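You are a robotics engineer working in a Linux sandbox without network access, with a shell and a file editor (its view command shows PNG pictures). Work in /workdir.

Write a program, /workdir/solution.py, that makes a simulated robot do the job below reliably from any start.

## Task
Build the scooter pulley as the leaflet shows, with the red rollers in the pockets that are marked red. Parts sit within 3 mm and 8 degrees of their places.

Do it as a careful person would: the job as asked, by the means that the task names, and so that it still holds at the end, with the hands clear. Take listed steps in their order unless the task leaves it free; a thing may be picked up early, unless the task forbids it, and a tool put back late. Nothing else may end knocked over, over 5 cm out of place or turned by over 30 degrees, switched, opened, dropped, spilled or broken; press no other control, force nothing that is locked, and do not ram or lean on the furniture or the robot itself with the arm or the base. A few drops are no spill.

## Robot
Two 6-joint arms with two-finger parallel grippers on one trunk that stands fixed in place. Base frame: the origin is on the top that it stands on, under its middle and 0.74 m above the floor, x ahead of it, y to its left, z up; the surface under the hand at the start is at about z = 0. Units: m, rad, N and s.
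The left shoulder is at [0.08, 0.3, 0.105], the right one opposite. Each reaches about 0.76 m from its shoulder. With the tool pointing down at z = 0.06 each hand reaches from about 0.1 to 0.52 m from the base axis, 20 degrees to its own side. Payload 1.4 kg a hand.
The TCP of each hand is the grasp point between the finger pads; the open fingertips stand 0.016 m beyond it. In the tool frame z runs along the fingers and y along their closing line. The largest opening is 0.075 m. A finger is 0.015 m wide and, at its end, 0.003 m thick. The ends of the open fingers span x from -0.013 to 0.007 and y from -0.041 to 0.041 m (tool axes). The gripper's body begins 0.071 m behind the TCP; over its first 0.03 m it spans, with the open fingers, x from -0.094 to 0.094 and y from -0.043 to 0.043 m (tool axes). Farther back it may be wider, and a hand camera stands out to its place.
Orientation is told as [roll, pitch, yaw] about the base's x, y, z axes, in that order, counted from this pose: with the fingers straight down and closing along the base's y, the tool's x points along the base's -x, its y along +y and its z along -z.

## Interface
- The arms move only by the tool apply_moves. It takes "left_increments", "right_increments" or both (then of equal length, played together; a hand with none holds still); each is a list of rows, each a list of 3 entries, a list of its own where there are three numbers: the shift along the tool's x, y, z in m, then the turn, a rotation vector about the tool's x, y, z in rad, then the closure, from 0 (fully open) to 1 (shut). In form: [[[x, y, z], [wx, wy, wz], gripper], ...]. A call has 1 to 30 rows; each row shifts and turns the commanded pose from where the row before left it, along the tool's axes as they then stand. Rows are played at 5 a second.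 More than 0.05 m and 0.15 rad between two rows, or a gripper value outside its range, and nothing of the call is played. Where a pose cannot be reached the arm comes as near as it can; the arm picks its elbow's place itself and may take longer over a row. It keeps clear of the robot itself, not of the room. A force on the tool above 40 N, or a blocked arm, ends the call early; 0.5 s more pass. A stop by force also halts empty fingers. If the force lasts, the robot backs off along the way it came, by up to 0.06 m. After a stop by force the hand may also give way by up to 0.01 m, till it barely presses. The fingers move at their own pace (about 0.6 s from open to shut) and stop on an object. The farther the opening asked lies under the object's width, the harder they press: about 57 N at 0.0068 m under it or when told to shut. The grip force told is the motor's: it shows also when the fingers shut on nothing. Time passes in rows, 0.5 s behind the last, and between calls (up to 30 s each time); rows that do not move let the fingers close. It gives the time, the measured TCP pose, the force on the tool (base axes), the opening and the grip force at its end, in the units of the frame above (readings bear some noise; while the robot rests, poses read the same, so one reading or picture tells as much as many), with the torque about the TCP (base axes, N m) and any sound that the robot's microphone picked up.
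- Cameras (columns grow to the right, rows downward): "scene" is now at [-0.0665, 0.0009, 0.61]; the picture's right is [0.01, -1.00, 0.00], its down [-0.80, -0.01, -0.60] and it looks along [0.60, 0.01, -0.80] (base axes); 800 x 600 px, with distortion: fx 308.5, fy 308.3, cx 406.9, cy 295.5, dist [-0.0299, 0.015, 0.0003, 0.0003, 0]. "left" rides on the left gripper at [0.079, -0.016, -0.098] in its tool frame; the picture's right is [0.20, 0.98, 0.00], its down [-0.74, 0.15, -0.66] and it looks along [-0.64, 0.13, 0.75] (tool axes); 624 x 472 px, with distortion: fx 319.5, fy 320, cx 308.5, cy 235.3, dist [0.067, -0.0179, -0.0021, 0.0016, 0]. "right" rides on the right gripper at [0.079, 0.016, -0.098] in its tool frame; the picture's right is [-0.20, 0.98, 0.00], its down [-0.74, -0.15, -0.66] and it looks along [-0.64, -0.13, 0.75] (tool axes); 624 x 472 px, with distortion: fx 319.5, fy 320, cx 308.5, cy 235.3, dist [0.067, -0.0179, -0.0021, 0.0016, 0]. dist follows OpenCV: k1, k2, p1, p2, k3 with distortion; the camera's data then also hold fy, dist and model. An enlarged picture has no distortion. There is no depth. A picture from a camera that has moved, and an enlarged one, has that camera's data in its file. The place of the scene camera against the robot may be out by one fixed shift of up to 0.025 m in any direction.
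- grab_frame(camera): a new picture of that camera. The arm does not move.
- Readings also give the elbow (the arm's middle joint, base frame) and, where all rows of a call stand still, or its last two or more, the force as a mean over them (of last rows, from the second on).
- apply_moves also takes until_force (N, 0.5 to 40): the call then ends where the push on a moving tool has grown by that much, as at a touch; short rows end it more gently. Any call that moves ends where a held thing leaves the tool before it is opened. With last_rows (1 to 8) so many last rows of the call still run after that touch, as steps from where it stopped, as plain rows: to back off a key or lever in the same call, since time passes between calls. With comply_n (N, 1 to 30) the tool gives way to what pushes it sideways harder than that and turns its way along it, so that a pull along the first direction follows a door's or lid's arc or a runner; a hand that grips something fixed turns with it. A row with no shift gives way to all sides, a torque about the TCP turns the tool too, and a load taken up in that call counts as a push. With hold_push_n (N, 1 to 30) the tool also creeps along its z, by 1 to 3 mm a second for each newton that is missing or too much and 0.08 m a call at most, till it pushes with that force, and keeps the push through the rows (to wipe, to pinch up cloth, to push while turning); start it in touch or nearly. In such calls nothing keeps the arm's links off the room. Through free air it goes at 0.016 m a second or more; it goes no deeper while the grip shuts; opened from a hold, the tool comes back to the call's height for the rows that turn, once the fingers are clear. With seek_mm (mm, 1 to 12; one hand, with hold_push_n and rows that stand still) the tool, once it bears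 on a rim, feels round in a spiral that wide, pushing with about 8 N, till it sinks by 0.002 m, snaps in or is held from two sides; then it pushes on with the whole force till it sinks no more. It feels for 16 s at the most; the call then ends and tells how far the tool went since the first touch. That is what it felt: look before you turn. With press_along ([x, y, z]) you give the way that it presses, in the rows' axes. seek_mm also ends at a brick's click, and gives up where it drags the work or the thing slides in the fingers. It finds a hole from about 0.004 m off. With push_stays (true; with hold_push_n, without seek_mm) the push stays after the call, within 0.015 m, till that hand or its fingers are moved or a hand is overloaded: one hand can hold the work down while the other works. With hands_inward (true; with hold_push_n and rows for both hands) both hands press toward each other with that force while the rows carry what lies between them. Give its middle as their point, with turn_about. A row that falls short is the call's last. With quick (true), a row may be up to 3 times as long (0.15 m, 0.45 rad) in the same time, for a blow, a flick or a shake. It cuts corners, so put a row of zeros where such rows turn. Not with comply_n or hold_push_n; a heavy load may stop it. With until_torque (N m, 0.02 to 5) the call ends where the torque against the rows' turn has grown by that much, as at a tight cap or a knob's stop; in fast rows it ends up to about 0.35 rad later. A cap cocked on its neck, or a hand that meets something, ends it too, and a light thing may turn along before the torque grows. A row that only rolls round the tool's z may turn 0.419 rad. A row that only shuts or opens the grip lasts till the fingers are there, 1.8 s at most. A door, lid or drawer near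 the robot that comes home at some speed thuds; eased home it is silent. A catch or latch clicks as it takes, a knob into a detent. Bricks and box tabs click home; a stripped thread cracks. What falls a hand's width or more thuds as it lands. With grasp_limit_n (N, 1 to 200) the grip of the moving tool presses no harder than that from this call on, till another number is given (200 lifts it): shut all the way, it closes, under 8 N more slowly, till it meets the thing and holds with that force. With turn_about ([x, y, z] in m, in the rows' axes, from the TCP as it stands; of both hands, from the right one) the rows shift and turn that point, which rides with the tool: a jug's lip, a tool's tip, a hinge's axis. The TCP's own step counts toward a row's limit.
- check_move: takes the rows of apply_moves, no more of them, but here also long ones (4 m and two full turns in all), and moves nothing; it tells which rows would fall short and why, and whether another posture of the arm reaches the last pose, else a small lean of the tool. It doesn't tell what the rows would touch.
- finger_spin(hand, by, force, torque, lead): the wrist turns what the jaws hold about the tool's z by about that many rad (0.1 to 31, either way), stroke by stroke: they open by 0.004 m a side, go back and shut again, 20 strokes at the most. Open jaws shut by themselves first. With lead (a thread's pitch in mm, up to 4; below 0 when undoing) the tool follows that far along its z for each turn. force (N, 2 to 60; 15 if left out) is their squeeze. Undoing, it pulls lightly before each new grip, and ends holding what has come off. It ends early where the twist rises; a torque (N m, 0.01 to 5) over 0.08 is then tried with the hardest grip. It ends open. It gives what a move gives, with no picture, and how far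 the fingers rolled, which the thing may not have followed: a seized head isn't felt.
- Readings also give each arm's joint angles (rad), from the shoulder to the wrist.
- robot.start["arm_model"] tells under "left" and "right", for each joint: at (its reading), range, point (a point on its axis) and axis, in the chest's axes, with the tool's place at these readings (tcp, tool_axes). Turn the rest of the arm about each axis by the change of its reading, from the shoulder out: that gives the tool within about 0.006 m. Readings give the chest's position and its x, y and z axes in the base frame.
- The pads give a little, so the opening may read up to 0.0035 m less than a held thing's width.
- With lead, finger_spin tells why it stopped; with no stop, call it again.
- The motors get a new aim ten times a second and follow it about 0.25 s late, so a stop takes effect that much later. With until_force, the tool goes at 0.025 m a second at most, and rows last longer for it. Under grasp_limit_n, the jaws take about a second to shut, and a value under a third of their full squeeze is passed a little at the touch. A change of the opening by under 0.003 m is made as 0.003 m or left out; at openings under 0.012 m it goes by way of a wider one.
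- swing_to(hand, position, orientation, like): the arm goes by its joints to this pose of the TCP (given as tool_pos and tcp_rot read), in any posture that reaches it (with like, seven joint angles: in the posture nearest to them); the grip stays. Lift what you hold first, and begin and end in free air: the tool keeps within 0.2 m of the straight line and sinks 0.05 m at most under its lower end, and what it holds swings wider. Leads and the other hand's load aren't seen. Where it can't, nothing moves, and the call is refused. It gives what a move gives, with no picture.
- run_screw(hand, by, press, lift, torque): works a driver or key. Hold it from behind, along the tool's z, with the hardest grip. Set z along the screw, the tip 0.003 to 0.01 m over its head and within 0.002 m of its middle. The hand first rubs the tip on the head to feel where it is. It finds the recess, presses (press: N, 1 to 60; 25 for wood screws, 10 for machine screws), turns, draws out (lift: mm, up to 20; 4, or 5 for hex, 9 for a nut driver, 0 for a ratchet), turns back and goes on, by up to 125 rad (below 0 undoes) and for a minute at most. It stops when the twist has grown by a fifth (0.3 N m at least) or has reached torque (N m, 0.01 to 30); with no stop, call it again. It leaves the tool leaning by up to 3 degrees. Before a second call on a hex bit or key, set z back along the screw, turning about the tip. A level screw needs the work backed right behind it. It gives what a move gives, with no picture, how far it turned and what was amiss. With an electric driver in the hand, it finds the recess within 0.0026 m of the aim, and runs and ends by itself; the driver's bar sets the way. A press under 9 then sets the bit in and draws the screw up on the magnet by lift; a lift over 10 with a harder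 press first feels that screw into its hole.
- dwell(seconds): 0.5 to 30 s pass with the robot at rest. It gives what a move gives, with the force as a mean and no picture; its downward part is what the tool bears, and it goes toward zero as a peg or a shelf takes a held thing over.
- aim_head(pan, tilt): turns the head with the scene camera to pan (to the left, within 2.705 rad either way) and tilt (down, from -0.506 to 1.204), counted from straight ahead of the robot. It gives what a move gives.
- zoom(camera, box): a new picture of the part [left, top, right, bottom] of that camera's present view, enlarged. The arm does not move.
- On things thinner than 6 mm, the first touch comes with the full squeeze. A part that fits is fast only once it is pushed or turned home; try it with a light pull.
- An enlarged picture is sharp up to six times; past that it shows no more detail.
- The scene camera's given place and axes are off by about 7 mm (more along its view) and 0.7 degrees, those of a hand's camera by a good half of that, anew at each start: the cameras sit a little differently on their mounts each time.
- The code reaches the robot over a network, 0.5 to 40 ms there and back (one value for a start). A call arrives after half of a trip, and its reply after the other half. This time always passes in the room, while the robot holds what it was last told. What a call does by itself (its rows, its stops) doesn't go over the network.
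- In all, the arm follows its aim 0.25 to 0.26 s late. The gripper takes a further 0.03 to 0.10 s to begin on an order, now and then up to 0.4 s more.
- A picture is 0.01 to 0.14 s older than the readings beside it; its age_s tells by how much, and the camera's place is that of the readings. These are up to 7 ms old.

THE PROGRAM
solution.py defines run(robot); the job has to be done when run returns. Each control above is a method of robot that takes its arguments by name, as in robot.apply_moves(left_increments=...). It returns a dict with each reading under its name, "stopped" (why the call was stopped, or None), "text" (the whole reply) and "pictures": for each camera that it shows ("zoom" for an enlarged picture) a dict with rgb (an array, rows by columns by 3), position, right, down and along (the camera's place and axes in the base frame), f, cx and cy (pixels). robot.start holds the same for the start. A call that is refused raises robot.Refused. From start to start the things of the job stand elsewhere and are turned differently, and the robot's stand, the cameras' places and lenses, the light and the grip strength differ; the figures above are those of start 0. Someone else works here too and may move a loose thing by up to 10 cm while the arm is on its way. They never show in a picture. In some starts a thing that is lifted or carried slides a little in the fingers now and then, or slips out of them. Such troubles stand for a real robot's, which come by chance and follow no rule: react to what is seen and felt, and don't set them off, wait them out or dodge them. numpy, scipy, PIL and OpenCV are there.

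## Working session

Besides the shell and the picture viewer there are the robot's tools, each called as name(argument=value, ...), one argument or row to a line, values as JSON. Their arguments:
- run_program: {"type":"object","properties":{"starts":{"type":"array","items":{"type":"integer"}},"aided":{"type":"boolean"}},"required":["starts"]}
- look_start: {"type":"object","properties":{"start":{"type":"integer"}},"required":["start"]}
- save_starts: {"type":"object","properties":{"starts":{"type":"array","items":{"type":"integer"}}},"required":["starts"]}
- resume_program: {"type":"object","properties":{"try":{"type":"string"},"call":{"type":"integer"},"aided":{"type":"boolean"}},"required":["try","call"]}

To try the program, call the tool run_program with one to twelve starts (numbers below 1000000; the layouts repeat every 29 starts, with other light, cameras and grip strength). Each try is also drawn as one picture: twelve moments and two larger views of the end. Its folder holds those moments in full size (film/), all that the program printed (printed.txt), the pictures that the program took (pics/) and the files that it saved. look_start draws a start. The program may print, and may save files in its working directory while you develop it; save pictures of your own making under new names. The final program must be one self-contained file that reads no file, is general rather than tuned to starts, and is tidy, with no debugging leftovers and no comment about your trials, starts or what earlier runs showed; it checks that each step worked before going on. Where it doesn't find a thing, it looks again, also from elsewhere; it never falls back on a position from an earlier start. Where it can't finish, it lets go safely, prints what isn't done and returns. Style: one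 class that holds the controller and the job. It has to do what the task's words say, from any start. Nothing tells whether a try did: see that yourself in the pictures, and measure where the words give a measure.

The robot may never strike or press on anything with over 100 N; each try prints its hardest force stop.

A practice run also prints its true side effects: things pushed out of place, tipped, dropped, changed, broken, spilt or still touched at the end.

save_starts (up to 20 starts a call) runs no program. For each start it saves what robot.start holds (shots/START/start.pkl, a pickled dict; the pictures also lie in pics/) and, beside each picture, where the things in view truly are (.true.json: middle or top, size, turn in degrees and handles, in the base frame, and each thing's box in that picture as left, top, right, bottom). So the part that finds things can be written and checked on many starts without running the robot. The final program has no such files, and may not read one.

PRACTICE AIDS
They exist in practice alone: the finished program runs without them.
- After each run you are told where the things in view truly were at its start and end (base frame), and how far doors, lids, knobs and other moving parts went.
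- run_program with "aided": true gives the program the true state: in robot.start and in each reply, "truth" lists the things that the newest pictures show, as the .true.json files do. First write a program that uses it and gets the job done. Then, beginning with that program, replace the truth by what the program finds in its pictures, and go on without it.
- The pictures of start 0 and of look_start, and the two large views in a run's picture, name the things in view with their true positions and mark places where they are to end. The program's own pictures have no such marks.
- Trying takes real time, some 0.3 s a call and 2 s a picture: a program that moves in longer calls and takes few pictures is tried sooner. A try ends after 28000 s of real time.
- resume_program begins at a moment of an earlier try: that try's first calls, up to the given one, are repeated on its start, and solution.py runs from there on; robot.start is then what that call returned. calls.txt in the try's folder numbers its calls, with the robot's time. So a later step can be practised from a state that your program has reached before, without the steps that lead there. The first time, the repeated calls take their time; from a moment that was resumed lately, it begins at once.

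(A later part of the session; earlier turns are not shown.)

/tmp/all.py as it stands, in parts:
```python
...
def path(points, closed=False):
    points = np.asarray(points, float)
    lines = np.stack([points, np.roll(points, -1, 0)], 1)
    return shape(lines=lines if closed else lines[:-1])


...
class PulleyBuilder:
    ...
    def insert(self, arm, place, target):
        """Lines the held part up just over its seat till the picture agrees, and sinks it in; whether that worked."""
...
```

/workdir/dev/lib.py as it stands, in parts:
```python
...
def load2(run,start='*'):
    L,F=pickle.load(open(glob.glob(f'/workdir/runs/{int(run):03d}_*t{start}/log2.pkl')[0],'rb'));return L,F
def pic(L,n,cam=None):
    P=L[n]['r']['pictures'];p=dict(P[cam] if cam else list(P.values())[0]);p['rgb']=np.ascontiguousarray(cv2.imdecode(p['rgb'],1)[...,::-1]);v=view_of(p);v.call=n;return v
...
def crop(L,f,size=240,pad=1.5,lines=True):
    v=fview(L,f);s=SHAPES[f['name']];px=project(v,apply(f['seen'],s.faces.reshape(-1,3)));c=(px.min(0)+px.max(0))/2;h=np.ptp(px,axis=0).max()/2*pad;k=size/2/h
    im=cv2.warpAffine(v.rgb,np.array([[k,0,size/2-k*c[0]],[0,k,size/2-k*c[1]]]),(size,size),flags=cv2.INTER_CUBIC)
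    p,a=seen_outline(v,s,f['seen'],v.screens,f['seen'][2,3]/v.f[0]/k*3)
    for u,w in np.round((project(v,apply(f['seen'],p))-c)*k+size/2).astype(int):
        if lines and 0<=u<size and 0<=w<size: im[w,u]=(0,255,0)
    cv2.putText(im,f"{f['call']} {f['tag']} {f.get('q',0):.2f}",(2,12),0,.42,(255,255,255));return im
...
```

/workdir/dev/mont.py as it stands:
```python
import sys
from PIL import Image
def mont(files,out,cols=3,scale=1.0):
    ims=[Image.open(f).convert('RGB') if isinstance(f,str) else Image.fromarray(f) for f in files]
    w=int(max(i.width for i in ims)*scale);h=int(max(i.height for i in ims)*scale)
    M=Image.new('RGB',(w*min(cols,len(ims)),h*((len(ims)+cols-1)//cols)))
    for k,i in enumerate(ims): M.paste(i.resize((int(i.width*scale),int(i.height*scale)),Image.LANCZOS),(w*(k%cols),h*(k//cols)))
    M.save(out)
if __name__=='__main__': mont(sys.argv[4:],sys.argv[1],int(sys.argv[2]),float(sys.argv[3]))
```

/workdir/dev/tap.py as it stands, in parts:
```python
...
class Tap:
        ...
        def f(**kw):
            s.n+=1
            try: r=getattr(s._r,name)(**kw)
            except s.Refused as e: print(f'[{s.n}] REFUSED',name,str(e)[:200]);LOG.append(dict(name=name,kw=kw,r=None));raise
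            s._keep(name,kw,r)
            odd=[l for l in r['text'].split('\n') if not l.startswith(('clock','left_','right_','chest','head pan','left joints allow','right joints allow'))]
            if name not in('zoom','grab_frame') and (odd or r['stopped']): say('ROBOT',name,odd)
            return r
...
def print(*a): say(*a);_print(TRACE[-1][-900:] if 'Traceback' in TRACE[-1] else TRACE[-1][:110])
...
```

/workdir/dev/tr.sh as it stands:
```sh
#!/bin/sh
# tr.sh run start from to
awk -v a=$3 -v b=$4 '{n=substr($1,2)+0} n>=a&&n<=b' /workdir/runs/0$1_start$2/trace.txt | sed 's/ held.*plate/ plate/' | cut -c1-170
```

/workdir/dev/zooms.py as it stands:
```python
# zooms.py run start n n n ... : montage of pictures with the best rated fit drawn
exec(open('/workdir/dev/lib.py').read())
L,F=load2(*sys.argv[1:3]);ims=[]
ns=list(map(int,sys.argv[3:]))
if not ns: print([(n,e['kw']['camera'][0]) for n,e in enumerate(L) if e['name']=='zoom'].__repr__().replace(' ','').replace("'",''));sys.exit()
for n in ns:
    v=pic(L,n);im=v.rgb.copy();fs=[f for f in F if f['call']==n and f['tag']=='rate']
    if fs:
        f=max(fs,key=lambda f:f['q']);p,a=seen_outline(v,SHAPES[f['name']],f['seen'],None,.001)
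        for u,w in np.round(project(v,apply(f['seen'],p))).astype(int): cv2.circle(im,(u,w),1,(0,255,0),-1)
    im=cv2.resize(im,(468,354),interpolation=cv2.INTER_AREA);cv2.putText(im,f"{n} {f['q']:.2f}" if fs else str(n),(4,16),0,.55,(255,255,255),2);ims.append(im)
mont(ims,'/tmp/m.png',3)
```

```bash
cd /workdir && cat > /tmp/g.py <<'E'
import sys;sys.path.insert(0,'dev')
from lib import *
L,F=load2(29,30)
for n in list(range(161,169))+list(range(240,246)):
    r=L[n]['r'];h='right'
    print(n,L[n]['name'],r.get(h+'_tool_pos'),np.degrees(r.get(h+'_tcp_rot',0)).round(),r.get(h+'_finger_gap'),r.get(h+'_contact_force'),[(x['centre'],x['yaw']) for x in r['truth'] if 'yellow' in x['name']][:1] if L[n]['name']=='zoom' else '')
E
python /tmp/g.py; python dev/zooms.py 29 30 162 240 268 277; cp /tmp/m.png /tmp/m1.png; ls runs/029_start27/film | head -20
```

```text
161 apply_moves [0.6237, 0.0118, 0.0743] [  3. -54.  -0.] 0.0295 [0.5, 0.4, 1.0] 
162 zoom None 0.0 None None [([0.633, 0.004, 0.024], -91.0)]
163 apply_moves [0.6203, 0.0136, 0.0449] [  0. -50.   2.] 0.0295 [2.9, 2.5, 1.0] 
164 apply_moves [0.62, 0.0124, 0.0448] [ -0. -50.   3.] 0.0295 [2.7, 1.7, 0.9] 
165 apply_moves [0.6204, 0.01, 0.0443] [ -1. -50.   3.] 0.0198 [-0.3, 0.8, -0.4] 
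166 apply_moves [0.6201, 0.0103, 0.044] [ -1. -51.   3.] 0.0198 [1.2, 2.1, 2.1] 
167 apply_moves [0.6199, 0.0099, 0.0438] [ -1. -51.   3.] 0.0256 [0.7, -0.6, -0.2] 
168 apply_moves [0.6208, 0.0097, 0.0734] [ -1. -51.   3.] 0.0256 [-4.4, -3.4, -0.9] 
240 zoom None 0.0 None None [([0.633, 0.004, 0.024], -91.0)]
241 apply_moves [0.6193, 0.0121, 0.0449] [ -0. -50.   3.] 0.0295 [3.6, 3.0, 0.4] 
242 apply_moves [0.6208, 0.0126, 0.045] [  0. -50.   2.] 0.0295 [2.2, 1.1, 0.7] 
243 apply_moves [0.62, 0.0109, 0.045] [ -0. -50.   2.] 0.0295 [1.7, 0.7, 0.9] 
244 apply_moves [0.6201, 0.0116, 0.047] [  0. -50.   2.] 0.0295 [4.3, 3.9, -0.1] 
245 apply_moves [0.6206, 0.011, 0.0472] [  0. -50.   2.] 0.0162 [1.6, 2.3, -0.3] 
00_0s.png
01_49s.png
02_91s.png
03_119s.png
04_171s.png
05_247s.png
06_353s.png
07_492s.png
08_614s.png
09_707s.png
10_797s.png
11_855s.png
```

View /tmp/m1.png

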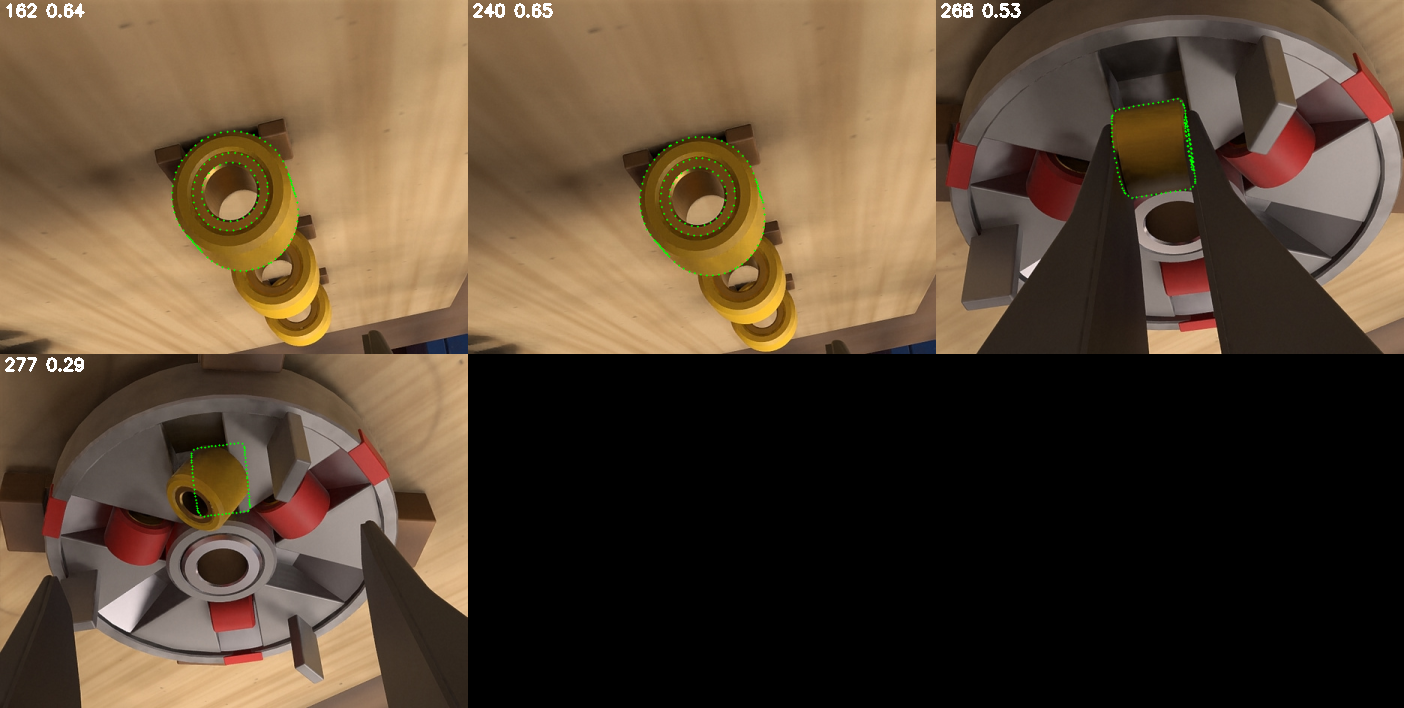

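```bash
cd /workdir && cat > /tmp/g.py <<'E'
import sys;sys.path.insert(0,'dev')
from lib import *
for st,ns in ((27,range(261,270)),(56,range(314,321))):
  L,F=load2(29,st)
  for n in ns:
    r=L[n]['r'];h='left'
    if r and h+'_tool_pos' in r: print(n,L[n]['name'],r.get(h+'_tool_pos'),np.degrees(r.get(h+'_tcp_rot',0)).round(),r.get(h+'_finger_gap'),r.get(h+'_contact_force'),r['clock'])
  print([(f['call'],((f['camera']@f['seen'])[:3,3]*1e3).round().tolist()) for f in F if f['tag']=='see' and L[f['call']]['kw']['camera']=='left' and f['call']<320][::4])
E
python /tmp/g.py
```

```text
261 swing_to [0.4879, 0.0151, 0.1132] [  3. -52. -46.] 0.0358 [0.1, -1.2, -1.0] 466.7
262 apply_moves [0.4861, 0.0163, 0.058] [  1. -46. -44.] 0.0358 [-2.0, 1.9, -0.2] 468.8
263 apply_moves [0.4871, 0.0168, 0.0342] [ -0. -43. -43.] 0.0358 [-1.2, 2.2, 4.8] 470.9
264 apply_moves [0.4862, 0.0158, 0.0341] [ -0. -43. -43.] 0.0358 [-2.1, 2.7, 5.7] 474.2
265 apply_moves [0.487, 0.0161, 0.0344] [ -0. -43. -43.] 0.0358 [-3.3, 2.9, 5.0] 477.6
266 apply_moves [0.485, 0.0168, 0.0325] [ -0. -43. -43.] 0.0358 [-1.5, 2.3, 5.5] 480.9
267 apply_moves [0.4836, 0.0153, 0.0331] [  0. -43. -44.] 0.0 [-2.1, 1.5, 4.5] 482.0
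268 apply_moves [0.4835, 0.0148, 0.0336] [  0. -43. -43.] 0.0 [-0.9, 1.5, 3.3] 482.9
269 apply_moves [0.4852, 0.017, 0.0337] [  1. -43. -43.] 0.036 [0.0, 0.1, 0.3] 484.9
[(138, [536.0, -28.0, 16.0]), (152, [536.0, -31.0, 15.0]), (246, [534.0, -32.0, 15.0]), (259, [535.0, -31.0, 17.0])]
314 apply_moves [0.5218, -0.0164, 0.0868] [  1. -29. -58.] 0.0696 [0.4, -0.4, 1.2] 588.9
316 apply_moves [0.4885, 0.0055, 0.1071] [  3. -52. -46.] 0.0357 [1.3, -1.0, 0.0] 592.4
317 swing_to [0.4884, 0.0049, 0.1073] [  3. -52. -46.] 0.0357 [-0.2, 0.6, 0.0] 593.1
318 apply_moves [0.487, 0.0054, 0.0576] [  1. -46. -44.] 0.0357 [-0.6, 0.3, 0.0] 595.0
319 apply_moves [0.4889, 0.0055, 0.0292] [  0. -43. -44.] 0.0357 [1.8, -0.5, 0.1] 597.1
320 apply_moves [0.4876, 0.0041, 0.0285] [ -0. -43. -44.] 0.0197 [-1.0, 1.8, 3.8] 598.2
[(175, [509.0, -48.0, 15.0]), (189, [508.0, -47.0, 14.0]), (296, [509.0, -43.0, 16.0]), (310, [506.0, -50.0, 15.0])]
```

```bash
cd /workdir && cat > /tmp/g.py <<'E'
import sys;sys.path.insert(0,'dev')
from lib import *
for st in (27,):
  L,F=load2(29,st)
  print(' '.join(f"{f['call']}{L[f['call']]['kw']['camera'][0]}"+str(((f['camera']@f['seen'])[:3,3]*1e3).round().astype(int).tolist()).replace(' ','') for f in F if f['tag']=='see'))
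E
python /tmp/g.py;  sh dev/tr.sh 29 27 30 60 | cut -c1-130 | grep -v noskim
```

```text
39r[537,-29,13] 43r[537,-30,13] 48r[537,-31,13] 50r[538,-31,11] 55r[534,-28,13] 58r[531,-18,16] 68r[529,-15,16] 73r[529,-15,16] 75r[530,-16,14] 80r[529,-15,15] 91r[534,-33,10] 96r[534,-34,9] 98r[532,-31,10] 103r[534,-31,10] 138l[536,-28,16] 143l[535,-31,16] 148l[535,-32,17] 150l[535,-31,15] 152l[536,-31,15] 157l[536,-29,16] 189r[528,-17,16] 194r[533,-23,15] 198r[532,-22,15] 200r[533,-23,16] 202r[533,-23,14] 204r[533,-23,14] 209r[532,-22,16] 240l[535,-30,15] 243l[534,-31,16] 246l[534,-32,15] 250l[534,-32,16] 252l[534,-32,17] 254l[534,-31,15] 259l[535,-31,17]
[33] sight bos0.81[-206.2,89.8,16.4]/0
[35] == picked boss right  cost 0.78 gap 22.6 at [-6.8,-0.0,17.7] t 78.2
[39]   miss [5.9,11.0,53.4,0.4,0.9,0.1] q 0.76 0.82 held [-0.4,-0.1,0.5,0.0,-0.0,-0.0]  
[43]   miss [0.2,1.3,42.6,-0.3,0.5,0.2] q 0.77 0.81 held [-0.3,-0.1,0.4,-0.0,-0.0,-0.0]  
[48]   miss [-0.4,-0.3,39.5,0.3,0.3,-0.2] q 0.77 0.79 held [-0.4,-0.1,0.5,0.0,-0.1,-0.0]  
[50]   miss [-0.2,-0.2,33.7,-0.2,-0.1,-0.2] q 0.77 0.8 held [-0.4,-0.1,0.5,-0.0,-0.3,-0.1]  
[50]   lower True [-0.2,-0.2,33.7,-0.2,-0.1,-0.2] [2.4, 0.4, -0.1]
[55]   seat False [0.8,-0.3,18.8,-0.0,-0.1,0.2] 0.77 [0.67 0.75 0.75 0.74] 
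[58]   seat True [0.2,-0.0,15.1,0.0,0.1,0.1] 0.78 [0.79 0.79 0.74 0.79] 
[58] found seated
```

```bash
cd /workdir && cat dev/yaws.py | head; cat > /tmp/g.py <<'E'
import sys;sys.path.insert(0,'dev')
from lib import *
L,F=load2(29,56);last=None
for n,e in enumerate(L):
    if e['name']=='zoom':
        y=[x['yaw'] for x in e['r']['truth'] if 'sheave' in x['name']]
        if y and y!=last: print(n,y,end='; ');last=y
E
python /tmp/g.py; echo; sh dev/tr.sh 29 1 400 811 | cut -c1-140 | grep -v noskim | awk 'NR<75'
```

```text
# yaws.py run start from to : true yaws and shifts of sheave, plate, boss
exec(open('/workdir/dev/lib.py').read())
L,F=load2(*sys.argv[1:3]);z={}
for n in range(int(sys.argv[3]),int(sys.argv[4])):
    if L[n]['name']!='zoom': continue
    o=[]
    for k in('sheave','plate','boss'):
        for t in L[n]['r'].get('truth',[]):
            if k in t['name']:
                v=np.r_[np.array(t['centre'][:2])*1e3,t['yaw']];z.setdefault(k,v);o.append(k[:2]+str((v-z[k]).round(1).tolist()))
1 [180.0]; 137 [-180.0]; 372 [159.0]; 420 [157.0]; 456 [158.0]; 544 [160.0]; 546 [161.0]; 588 [160.0]; 
[401]   miss [3.5,-0.3,39.0,-0.6,-0.5,-0.0] q 0.78 0.78 plate [-0.7,0.5,29.0,0.4,0.6,0.8] notch [-0.7,1.1,0.1]
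[405]   miss [3.5,0.0,39.2,-0.0,0.3,-0.3] q 0.77 0.78 plate [-0.6,0.6,28.6,0.1,0.6,0.8] notch [-0.6,1.1,-0.3]
[407]   miss [3.5,0.1,39.5,-0.5,0.1,-0.2] q 0.78 0.79 plate [-0.6,0.5,28.7,0.1,0.8,1.0] notch [-0.6,1.2,-0.4]
[409]   miss [3.4,0.0,38.7,-0.5,0.1,-0.2] q 0.78 0.78 plate [-0.7,0.8,28.4,0.0,1.2,0.9] notch [-0.7,1.4,-0.9]
[413]   miss [3.5,0.2,36.1,0.1,-0.3,-0.4] q 0.79 0.75 plate [-0.6,0.6,28.8,-0.0,-0.6,0.8] notch [-0.6,1.2,0.7]
[413]   lower True [3.5,0.2,36.1,0.1,-0.3,-0.4] [0.8, 0.4, 1.4]
[418]   seat True [3.7,0.3,35.4,1.2,-2.6,-0.2] 0.71 [0.69 0.69 0.69 0.69 0.67 0.78 0.77 0.75 0.77] plate [-0.7,0.9,28.2,0.1,-0.0,-0.2] notch
[422] sight gui0.90[-190.2,244.2,7.6]/0
[424] == picked guide shoe right RELAY cost 4.63 gap 12.2 at [-5.0,0.0,11.4] t 717.7
[435] sight gui0.85[-82.7,92.8,6.3]/0
[437] == picked guide shoe right  cost 0.68 gap 15.1 at [-4.1,-0.0,16.3] t 744.8
[440]   miss [0.7,-3.8,57.6,-0.6,-0.8,-0.0] q 0.76 0.77 plate [-0.7,0.8,28.3,0.1,-0.0,-0.3] notch [1.0,-0.1,-0.1]
[442]   miss [-1.5,-1.9,51.9,0.2,-0.2,0.1] q 0.76 0.81 plate [-0.6,0.7,28.3,-0.0,-0.1,-0.3] notch [0.9,-0.1,-0.3]
[447]   miss [0.7,0.6,53.1,-0.1,-0.6,-0.1] q 0.76 0.79 plate [-0.6,0.7,28.3,-0.0,-0.0,-0.3] notch [1.0,-0.1,-0.2]
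[451]   miss [2.5,0.5,37.9,-0.1,0.3,-0.0] q 0.75 0.79 plate [-0.6,0.8,28.5,-0.6,-0.5,-0.3] notch [1.0,-0.1,-0.6]
[453]   miss [2.8,0.5,37.5,-0.0,1.2,0.0] q 0.76 0.79 plate [-0.7,1.0,28.6,-1.4,-0.5,-0.4] notch [1.2,-0.2,-0.9]
[457]   miss [3.2,-0.2,37.7,-0.1,1.0,0.2] q 0.75 0.76 plate [-0.7,1.0,28.6,-1.3,-0.6,-0.4] notch [1.2,-0.2,-0.9]
[461]   miss [3.1,-0.2,37.6,-0.1,0.9,0.1] q 0.76 0.8 plate [-0.7,0.9,28.6,-1.3,-0.7,-0.4] notch [1.1,-0.1,-1.0]
[465]   miss [3.1,-0.2,37.7,-0.0,1.2,0.1] q 0.75 0.78 plate [-0.8,1.0,28.7,-1.2,-0.8,-0.3] notch [1.2,-0.1,-0.8]
[469]   miss [3.2,-0.2,37.7,0.2,1.0,0.2] q 0.76 0.76 plate [-0.7,0.9,28.6,-1.2,-0.8,-0.4] notch [1.1,-0.1,-0.9]
[473]   miss [3.0,-0.2,38.2,0.0,1.6,0.2] q 0.76 0.78 plate [-0.6,0.8,28.4,-0.1,-0.1,-0.2] notch [1.0,0.0,-0.2]
[475]   miss [3.0,-0.2,37.5,0.0,1.6,0.2] q 0.75 0.76 plate [-0.7,0.8,28.6,-1.3,-0.9,-0.1] notch [1.1,0.1,-1.0]
[476]   lower False [1.3,1.2,43.9,0.1,0.3,0.1] [1.6, -0.1, 0.3]
[479]   miss [1.3,-0.9,50.3,0.0,0.1,0.1] q 0.76 0.83 plate [-0.6,0.7,28.3,0.1,-0.0,-0.4] notch [0.9,-0.1,-0.1]
[482]   miss [1.2,0.0,52.2,0.2,-0.0,-0.0] q 0.76 0.8 plate [-0.6,0.7,28.3,0.2,0.0,-0.5] notch [0.9,-0.1,-0.1]
[486]   miss [3.0,0.5,38.2,0.1,0.2,0.1] q 0.76 0.8 plate [-0.7,0.8,28.5,-0.1,-0.2,-0.5] notch [1.0,-0.2,-0.2]
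[488]   miss [3.1,0.4,37.5,0.0,1.2,0.1] q 0.75 0.77 plate [-0.6,0.8,28.6,-1.3,-0.9,-0.5] notch [1.0,-0.2,-1.0]
[492]   miss [3.0,0.4,37.4,-0.0,1.1,-0.2] q 0.76 0.8 plate [-0.7,0.8,28.7,-1.3,-0.9,-0.6] notch [1.0,-0.3,-1.0]
[496]   miss [3.1,-0.2,37.5,-0.0,1.1,-0.1] q 0.76 0.77 plate [-0.6,0.8,28.6,-1.3,-0.9,-0.5] notch [0.9,-0.2,-1.0]
[500]   miss [3.1,-0.2,37.5,0.0,1.2,-0.2] q 0.75 0.79 plate [-0.6,0.7,28.6,-1.2,-0.9,-0.6] notch [0.9,-0.3,-1.0]
[504]   miss [3.0,-0.2,37.5,0.3,1.2,-0.0] q 0.75 0.78 plate [-0.6,0.7,28.6,-1.2,-0.8,-0.4] notch [0.9,-0.2,-0.9]
[508]   miss [3.0,-0.2,37.5,0.2,1.3,0.2] q 0.75 0.79 plate [-0.5,0.7,28.6,-1.3,-0.9,-0.3] notch [0.8,-0.1,-1.0]
[509]   lower False [0.7,0.6,43.6,0.2,0.3,0.0] [2.4, 2.1, -0.3]
[513]   miss [1.2,-2.1,52.3,0.2,0.5,0.3] q 0.77 0.76 plate [-0.4,0.5,28.3,0.2,0.0,-0.3] notch [0.7,-0.1,-0.1]
[518]   miss [1.2,0.6,51.0,0.3,-0.4,-0.3] q 0.77 0.81 plate [-0.4,0.5,28.3,0.2,-0.0,-0.3] notch [0.7,-0.1,-0.0]
[522]   miss [3.2,0.0,36.9,0.2,0.2,0.5] q 0.75 0.77 plate [-0.4,0.5,28.3,0.3,0.1,0.1] notch [0.6,0.1,0.0]
[524]   miss [3.0,-0.1,33.3,-0.3,1.4,0.2] q 0.75 0.76 plate [-0.3,0.4,28.4,-0.3,-0.5,0.0] notch [0.5,0.1,-0.5]
[524]   lower True [3.0,-0.1,33.3,-0.3,1.4,0.2] [2.6, 0.9, 1.0]
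[529]   seat True [2.8,-0.3,33.7,0.6,0.7,-0.5] 0.78 [0.69 0.69 0.68 0.69 0.69 0.82 0.8  0.8  0.75] plate [-0.3,0.2,28.3,-0.0,-0.1,-0.0] notc
[533] sight gui0.87[-5.3,-143.3,6.5]/0
[535] sight gui0.74[-5.2,-143.5,6.8]/1
[538] == picked guide shoe right RELAY cost 4.44 gap 12.3 at [-2.4,0.0,13.0] t 886.3
[550] sight gui0.72[-133.8,66.0,5.2]/0
[552] == picked guide shoe right  cost 0.71 gap 15.1 at [-5.7,0.0,16.7] t 914.6
[556]   miss [-4.7,1.2,65.1,0.1,10.2,0.2] q 0.7 0.81 plate [0.1,0.6,28.5,0.4,-0.0,0.3] notch [-0.6,-0.0,-0.3]
[559]   miss [-0.2,0.0,57.2,0.0,-0.5,0.5] q 0.72 0.78 plate [-0.4,0.7,28.9,-0.4,0.4,-0.1] notch [-0.4,-0.7,0.8]
[563]   miss [0.6,0.0,42.3,-0.4,-1.1,0.3] q 0.73 0.78 plate [-0.1,1.0,28.7,-0.1,0.5,0.0] notch [-0.8,-0.5,0.4]
[565]   miss [0.7,-0.0,42.5,-0.1,-1.2,0.3] q 0.71 0.78 plate [-0.1,1.0,28.7,-0.1,0.5,-0.0] notch [-0.8,-0.6,0.5]
[567]   miss [0.6,0.0,42.5,-0.2,-1.3,0.3] q 0.7 0.77 plate [-0.0,1.0,28.7,-0.1,0.5,-0.1] notch [-0.9,-0.6,0.5]
[571]   miss [0.9,-0.1,41.5,0.3,0.2,0.5] q 0.71 0.78 plate [-0.1,1.0,28.7,-0.4,0.3,-0.1] notch [-0.8,-0.6,0.5]
[573]   miss [0.9,-0.0,41.5,0.2,0.0,0.4] q 0.71 0.79 plate [0.0,1.0,28.7,-0.3,0.4,-0.2] notch [-0.8,-0.6,0.5]
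[575]   miss [0.9,0.0,41.7,0.2,-0.2,0.4] q 0.71 0.78 plate [0.1,1.0,28.6,-0.3,0.4,-0.2] notch [-0.9,-0.5,0.5]
[579]   miss [1.0,-0.2,41.4,0.7,0.6,0.7] q 0.73 0.78 plate [0.1,1.0,28.6,-0.3,0.2,-0.1] notch [-0.9,-0.5,0.4]
[581]   miss [1.1,-0.1,41.3,0.6,0.6,0.8] q 0.72 0.79 plate [0.1,1.0,28.6,-0.2,0.3,-0.1] notch [-0.9,-0.5,0.3]
[583]   miss [0.9,0.0,41.7,0.4,-0.2,0.7] q 0.72 0.81 plate [0.3,1.0,28.6,-0.4,0.4,-0.2] notch [-1.0,-0.4,0.5]
[587]   miss [0.9,-0.3,41.9,0.4,0.1,1.2] q 0.73 0.76 plate [0.2,1.0,28.6,-0.4,0.4,0.2] notch [-0.9,-0.2,0.5]
[589]   miss [1.0,-0.3,41.9,0.8,0.1,0.9] q 0.73 0.76 plate [0.3,0.9,28.6,-0.2,0.4,0.3] notch [-0.9,-0.0,0.4]
[591]   miss [0.9,-0.3,42.0,1.0,-0.2,0.6] q 0.72 0.77 plate [0.4,0.9,28.5,-0.2,0.5,0.2] notch [-0.9,0.0,0.3]
[595]   miss [1.0,0.1,41.5,0.0,0.1,0.7] q 0.71 0.77 plate [0.4,0.7,28.5,-0.0,0.5,0.3] notch [-0.8,0.2,0.2]
[597]   miss [0.9,0.1,41.6,0.2,-0.0,0.6] q 0.73 0.75 plate [0.4,0.7,28.5,-0.0,0.6,0.3] notch [-0.8,0.2,0.2]
[599]   miss [0.8,0.2,41.9,0.0,-0.3,0.6] q 0.74 0.76 plate [0.5,0.8,28.5,0.0,0.6,0.3] notch [-0.9,0.3,0.2]
[603]   miss [0.9,-0.0,41.9,-0.0,0.2,1.8] q 0.71 0.77 plate [0.6,0.5,28.5,-0.1,0.4,1.3] notch [-0.8,1.1,0.2]
[605]   miss [0.9,0.0,41.9,0.3,0.1,1.3] q 0.74 0.76 plate [0.7,0.5,28.6,-0.0,0.5,1.3] notch [-0.8,1.3,0.3]
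[607]   miss [0.9,-0.1,42.0,1.0,-0.2,0.8] q 0.74 0.76 plate [0.8,0.5,28.5,0.3,0.6,1.3] notch [-0.8,1.3,0.1]
[608]   lower False [-1.3,1.5,47.0,0.5,0.3,0.7] [-1.5, -0.2, -0.6]
[612]   miss [0.3,-0.3,51.6,-0.9,-0.2,0.3] q 0.72 0.77 plate [0.8,0.4,28.6,-0.4,0.5,1.8] notch [-0.8,1.8,0.5]
[616]   miss [0.9,0.3,41.5,0.1,0.3,-0.4] q 0.74 0.76 plate [0.6,0.6,28.6,-0.5,0.4,1.2] notch [-0.8,1.1,0.5]
[618]   miss [0.8,0.3,41.8,0.1,-0.1,-0.4] q 0.73 0.81 plate [0.6,0.7,28.6,-0.4,0.3,1.0] notch [-1.0,0.9,0.4]
[620]   miss [0.8,0.3,42.1,0.1,-0.7,-0.4] q 0.73 0.77 plate [0.7,0.7,28.6,-0.5,0.5,0.9] notch [-1.0,0.9,0.5]
[624]   miss [1.1,0.3,41.5,-0.8,0.5,-0.4] q 0.72 0.75 plate [0.6,0.6,28.6,-0.4,0.5,0.2] notch [-0.9,0.4,0.5]
[626]   miss [1.0,0.3,41.2,-0.5,0.3,-0.2] q 0.73 0.76 plate [0.6,0.7,28.6,-0.4,0.4,0.3] notch [-0.9,0.4,0.5]
[628]   miss [1.0,0.3,41.6,-0.2,0.0,-0.4] q 0.73 0.74 plate [0.6,0.8,28.6,-0.4,0.5,0.2] notch [-1.0,0.3,0.5]
[632]   miss [1.1,0.3,41.1,-1.1,0.6,-0.2] q 0.72 0.76 plate [0.5,0.8,28.6,-0.3,0.5,-0.2] notch [-0.9,-0.1,0.5]
[634]   miss [1.0,0.3,41.4,-0.9,0.3,-0.3] q 0.72 0.75 plate [0.5,0.9,28.6,-0.4,0.4,-0.4] notch [-1.0,-0.2,0.5]
```

```bash
cd /workdir && cat > /tmp/v.py <<'E'
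import sys;sys.path.insert(0,'dev')
from lib import *
ims=[]
L,F=load2(29,1)
for n in (556,559,563,573,626):
    fs=[f for f in F if f['call']==n and f['tag']=='load']
    print(n,[(x['centre'],x['tilt']) for x in L[n]['r']['truth'] if 'shoe' in x['name'] and x['centre'][0]<.49],[(x['centre'],x['tilt']) for x in L[n]['r']['truth'] if 'plate' in x['name']],L[n-1]['r']['right_contact_force'],np.degrees(L[n-1]['r']['right_tcp_rot']).round())
    if n in (559,573): ims+=[cv2.resize(pic(L,n).rgb,(529,400))[:,64:464],crop(L,fs[0],400,1.6)]
mont(ims,'/tmp/m.png',4)
E
python /tmp/v.py; grep -E '^\[(556|559|563)\]' runs/029_start1/trace.txt | cut -c1-110;  sh dev/tr.sh 29 1 676 811 | cut -c1-120 | grep -v noskim | awk 'NR<10||NR>28'
```

```text
556 [([0.47, -0.077, 0.049], 0)] [([0.506, -0.059, 0.051], 0)] [1.8, 2.1, 0.6] [ -2.  27. 151.]
559 [([0.47, -0.077, 0.049], 0)] [([0.506, -0.059, 0.051], 0)] [-0.2, 0.7, 0.7] [ -2.  37. 150.]
563 [([0.472, -0.077, 0.049], 1)] [([0.507, -0.059, 0.051], 1)] [-4.0, 1.9, 7.5] [ -1.  37. 151.]
573 [([0.472, -0.077, 0.049], 0)] [([0.507, -0.058, 0.051], 0)] [-4.5, 1.8, 5.5] [ -2.  36. 150.]
626 [([0.472, -0.077, 0.049], 0)] [([0.507, -0.058, 0.051], 0)] [-5.1, 1.3, 8.0] [ -1.  36. 150.]
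[556]   miss [-4.7,1.2,65.1,0.1,10.2,0.2] q 0.7 0.81 held [-0.6,-0.2,-1.4,-0.3,-9.9,-0.3] SLID plate [0.1,0.6,
[559]   miss [-0.2,0.0,57.2,0.0,-0.5,0.5] q 0.72 0.78 held [-0.2,-0.1,-2.0,-0.4,-9.4,-0.4] SLID plate [-0.4,0.
[563]   miss [0.6,0.0,42.3,-0.4,-1.1,0.3] q 0.73 0.78 held [-0.4,-0.2,-1.7,-0.5,-9.6,-0.3] SLID plate [-0.1,1.
[678] Setback: the guide shoe does not go into its seat
[683] sight ram0.73[3.5,4.9,29.4]/1
[685] == picked ramp plate right  cost 0.77 gap 25.1 at [-6.0,0.0,21.6] t 1143.5
[686]   miss [0.7,0.6,28.2,0.4,-0.0,-1.7] q 0.74 0.79 held [-0.3,0.0,-1.1,0.2,-0.2,-1.2]  
[688]   miss [-0.4,0.5,28.4,-0.1,0.7,-0.1] q 0.73 0.79 held [-0.3,0.0,-1.2,0.4,-0.5,-2.8] SLID 
[690]   miss [-0.5,0.3,28.6,0.4,0.0,-0.4] q 0.73 0.77 held [-0.3,0.1,-1.2,0.4,-0.5,-2.7] SLID 
[692]   miss [0.1,0.1,28.6,-0.0,0.3,0.2] q 0.72 0.79 held [-0.3,0.1,-1.2,0.5,-0.3,-3.3] SLID 
[697]   seat True [-0.0,0.4,28.2,0.1,0.1,0.1] 0.71 [0.77 0.77 0.77] 
[701] sight gui0.87[-96.8,156.3,7.6]/0
[755]   miss [-0.1,-0.1,28.5,0.2,0.1,0.2] q 0.67 0.72 held [-3.8,0.2,0.9,-0.3,0.4,0.3] SLID 
[760]   seat True [-0.2,-0.1,28.3,0.0,0.0,-0.5] 0.75 [0.7 0.7 0.7] 
[764] sight gui0.84[-74.2,-61.4,3.4]/0
[767] == picked guide shoe right  cost 0.88 gap 15.1 at [-3.0,-0.0,17.6] t 1263.7
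[770]   miss [-2.0,-3.4,64.2,-0.3,1.7,-0.5] q 0.74 0.77 plate [-0.1,0.1,28.4,-0.1,-0.0,-0.3] notch [-0.0,-0.3,-0.0]
[773]   miss [0.8,4.5,53.0,-0.2,-0.0,0.6] q 0.72 0.77 plate [-0.1,0.1,28.4,-0.1,-0.1,-0.4] notch [-0.1,-0.4,-0.1]
[778]   miss [1.0,2.0,54.6,0.1,-0.2,0.2] q 0.75 0.79 plate [-0.0,0.1,28.4,-0.0,0.0,-0.4] notch [-0.1,-0.4,-0.1]
[780]   miss [0.9,0.1,51.5,-0.2,-0.1,-0.2] q 0.75 0.75 plate [-0.1,0.1,28.4,-0.0,-0.1,-0.3] notch [-0.1,-0.3,-0.1]
[784]   miss [8.7,2.3,51.0,1.4,-1.1,-0.0] q 0.74 0.77 plate [-0.0,0.2,28.3,-0.3,0.0,-0.5] notch [-0.2,-0.5,-0.0]
[784]   lower False [8.7,2.3,51.0,1.4,-1.1,-0.0] [-0.5, 0.9, 8.0]
[787]   miss [-0.9,-0.6,50.3,-0.0,0.2,0.0] q 0.75 0.76 plate [-0.1,0.1,28.3,-0.0,-0.1,-0.3] notch [-0.0,-0.3,-0.2]
[791]   miss [3.4,-0.1,37.9,0.5,0.6,0.3] q 0.73 0.83 plate [-0.2,0.0,28.6,1.9,-0.8,-0.4] notch [0.1,-0.5,-1.4]
[795]   miss [3.4,-0.0,37.8,0.4,0.1,0.2] q 0.73 0.82 plate [-0.3,0.1,28.7,2.0,-1.0,-0.2] notch [0.0,-0.5,-1.4]
[799]   miss [2.9,-0.4,33.7,0.7,0.5,0.5] q 0.75 0.81 plate [-0.3,0.0,28.5,0.8,-0.9,0.2] notch [0.2,-0.2,-0.8]
[799]   lower True [2.9,-0.4,33.7,0.7,0.5,0.5] [1.9, 2.4, 1.3]
[804]   seat True [3.5,-0.4,33.6,-0.6,-1.1,-0.6] 0.75 [0.69 0.82 0.81 0.77 0.61] plate [-0.4,0.2,28.3,-0.2,-0.2,0.3] not
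[807]   seat True [1.9,-0.2,34.4,-0.8,-0.4,-0.1] 0.78 [0.71 0.9  0.88 0.9  0.85] plate [-0.4,-0.0,28.2,-0.1,-0.1,-0.1] n
[808]   seat True [2.6,-0.0,33.4,0.9,0.2,0.1] 0.78 [0.71 0.89 0.89 0.89 0.82] plate [-0.3,0.0,28.3,-0.1,-0.1,-0.1] notch
[809]   seat True [2.9,-0.3,34.0,0.3,-0.8,0.4] 0.78 [0.71 0.82 0.83 0.77 0.67] plate [-0.3,-0.0,28.2,-0.1,-0.1,-0.1] not
[809] The pulley is built.
```

View /tmp/m.png

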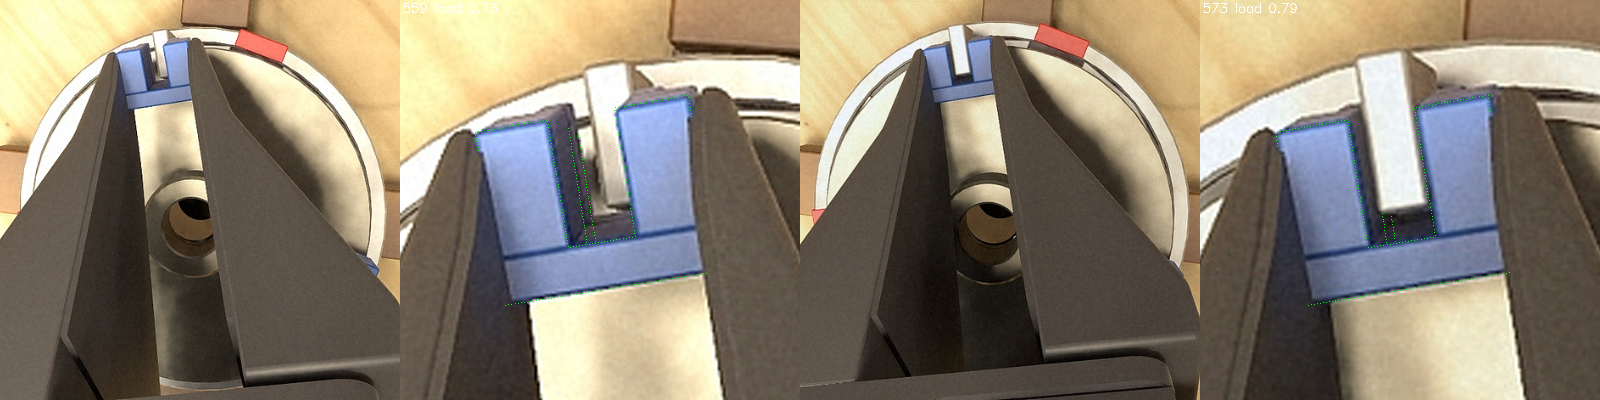

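```bash
cd /workdir && wc -l src/*.py
```

```text
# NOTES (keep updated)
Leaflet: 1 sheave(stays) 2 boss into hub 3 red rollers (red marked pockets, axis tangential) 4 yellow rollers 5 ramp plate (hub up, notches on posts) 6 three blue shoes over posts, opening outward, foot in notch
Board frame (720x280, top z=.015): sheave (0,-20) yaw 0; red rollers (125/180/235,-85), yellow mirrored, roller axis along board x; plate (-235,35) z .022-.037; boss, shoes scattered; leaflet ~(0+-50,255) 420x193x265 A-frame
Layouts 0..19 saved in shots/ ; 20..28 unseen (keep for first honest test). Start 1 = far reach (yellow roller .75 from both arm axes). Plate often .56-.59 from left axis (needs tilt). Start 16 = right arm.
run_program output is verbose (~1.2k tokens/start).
Dev layout: src/NN_*.py are pieces concatenated into solution.py; dev/lib.py (draw, shape_fit), dev/base.py (Dev class for experiments), dev/mont.py (montage)
Arm (canonical a1..a6): axis at (.06,+-.3), shoulder +.02, z=.105; upper (0,0,.264); fore (.245,0,.06); W=j5+(0,0,-.074); TCP=W+(-.044,0,-.1663). q_read=[s*a1,a2,0,a3+pi/2,a4+pi/2,pi/2+-a5,+-a6]; a4<=-.035 limits vertical reach (r<=.505 at z=.03, .435 at z=.12)
A row out of reach ENDS the call (key 'left hand out of reach, ...' in reply, stopped=None) and rebases the command. Stiction ~+-2mm (up to 9mm z at far reach). joint readings/tcp_rot rounded to 0.1deg; apply_moves gives no pictures.
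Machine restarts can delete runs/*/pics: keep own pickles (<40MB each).
    22 src/00_header.py
    80 src/10_geometry.py
    96 src/15_arm.py
    66 src/20_shapes.py
   107 src/25_parts.py
   208 src/30_vision.py
   256 src/40_finding.py
   205 src/50_room.py
   215 src/55_grasps.py
   603 src/60_class.py
   471 src/70_job.py
  2329 total
```

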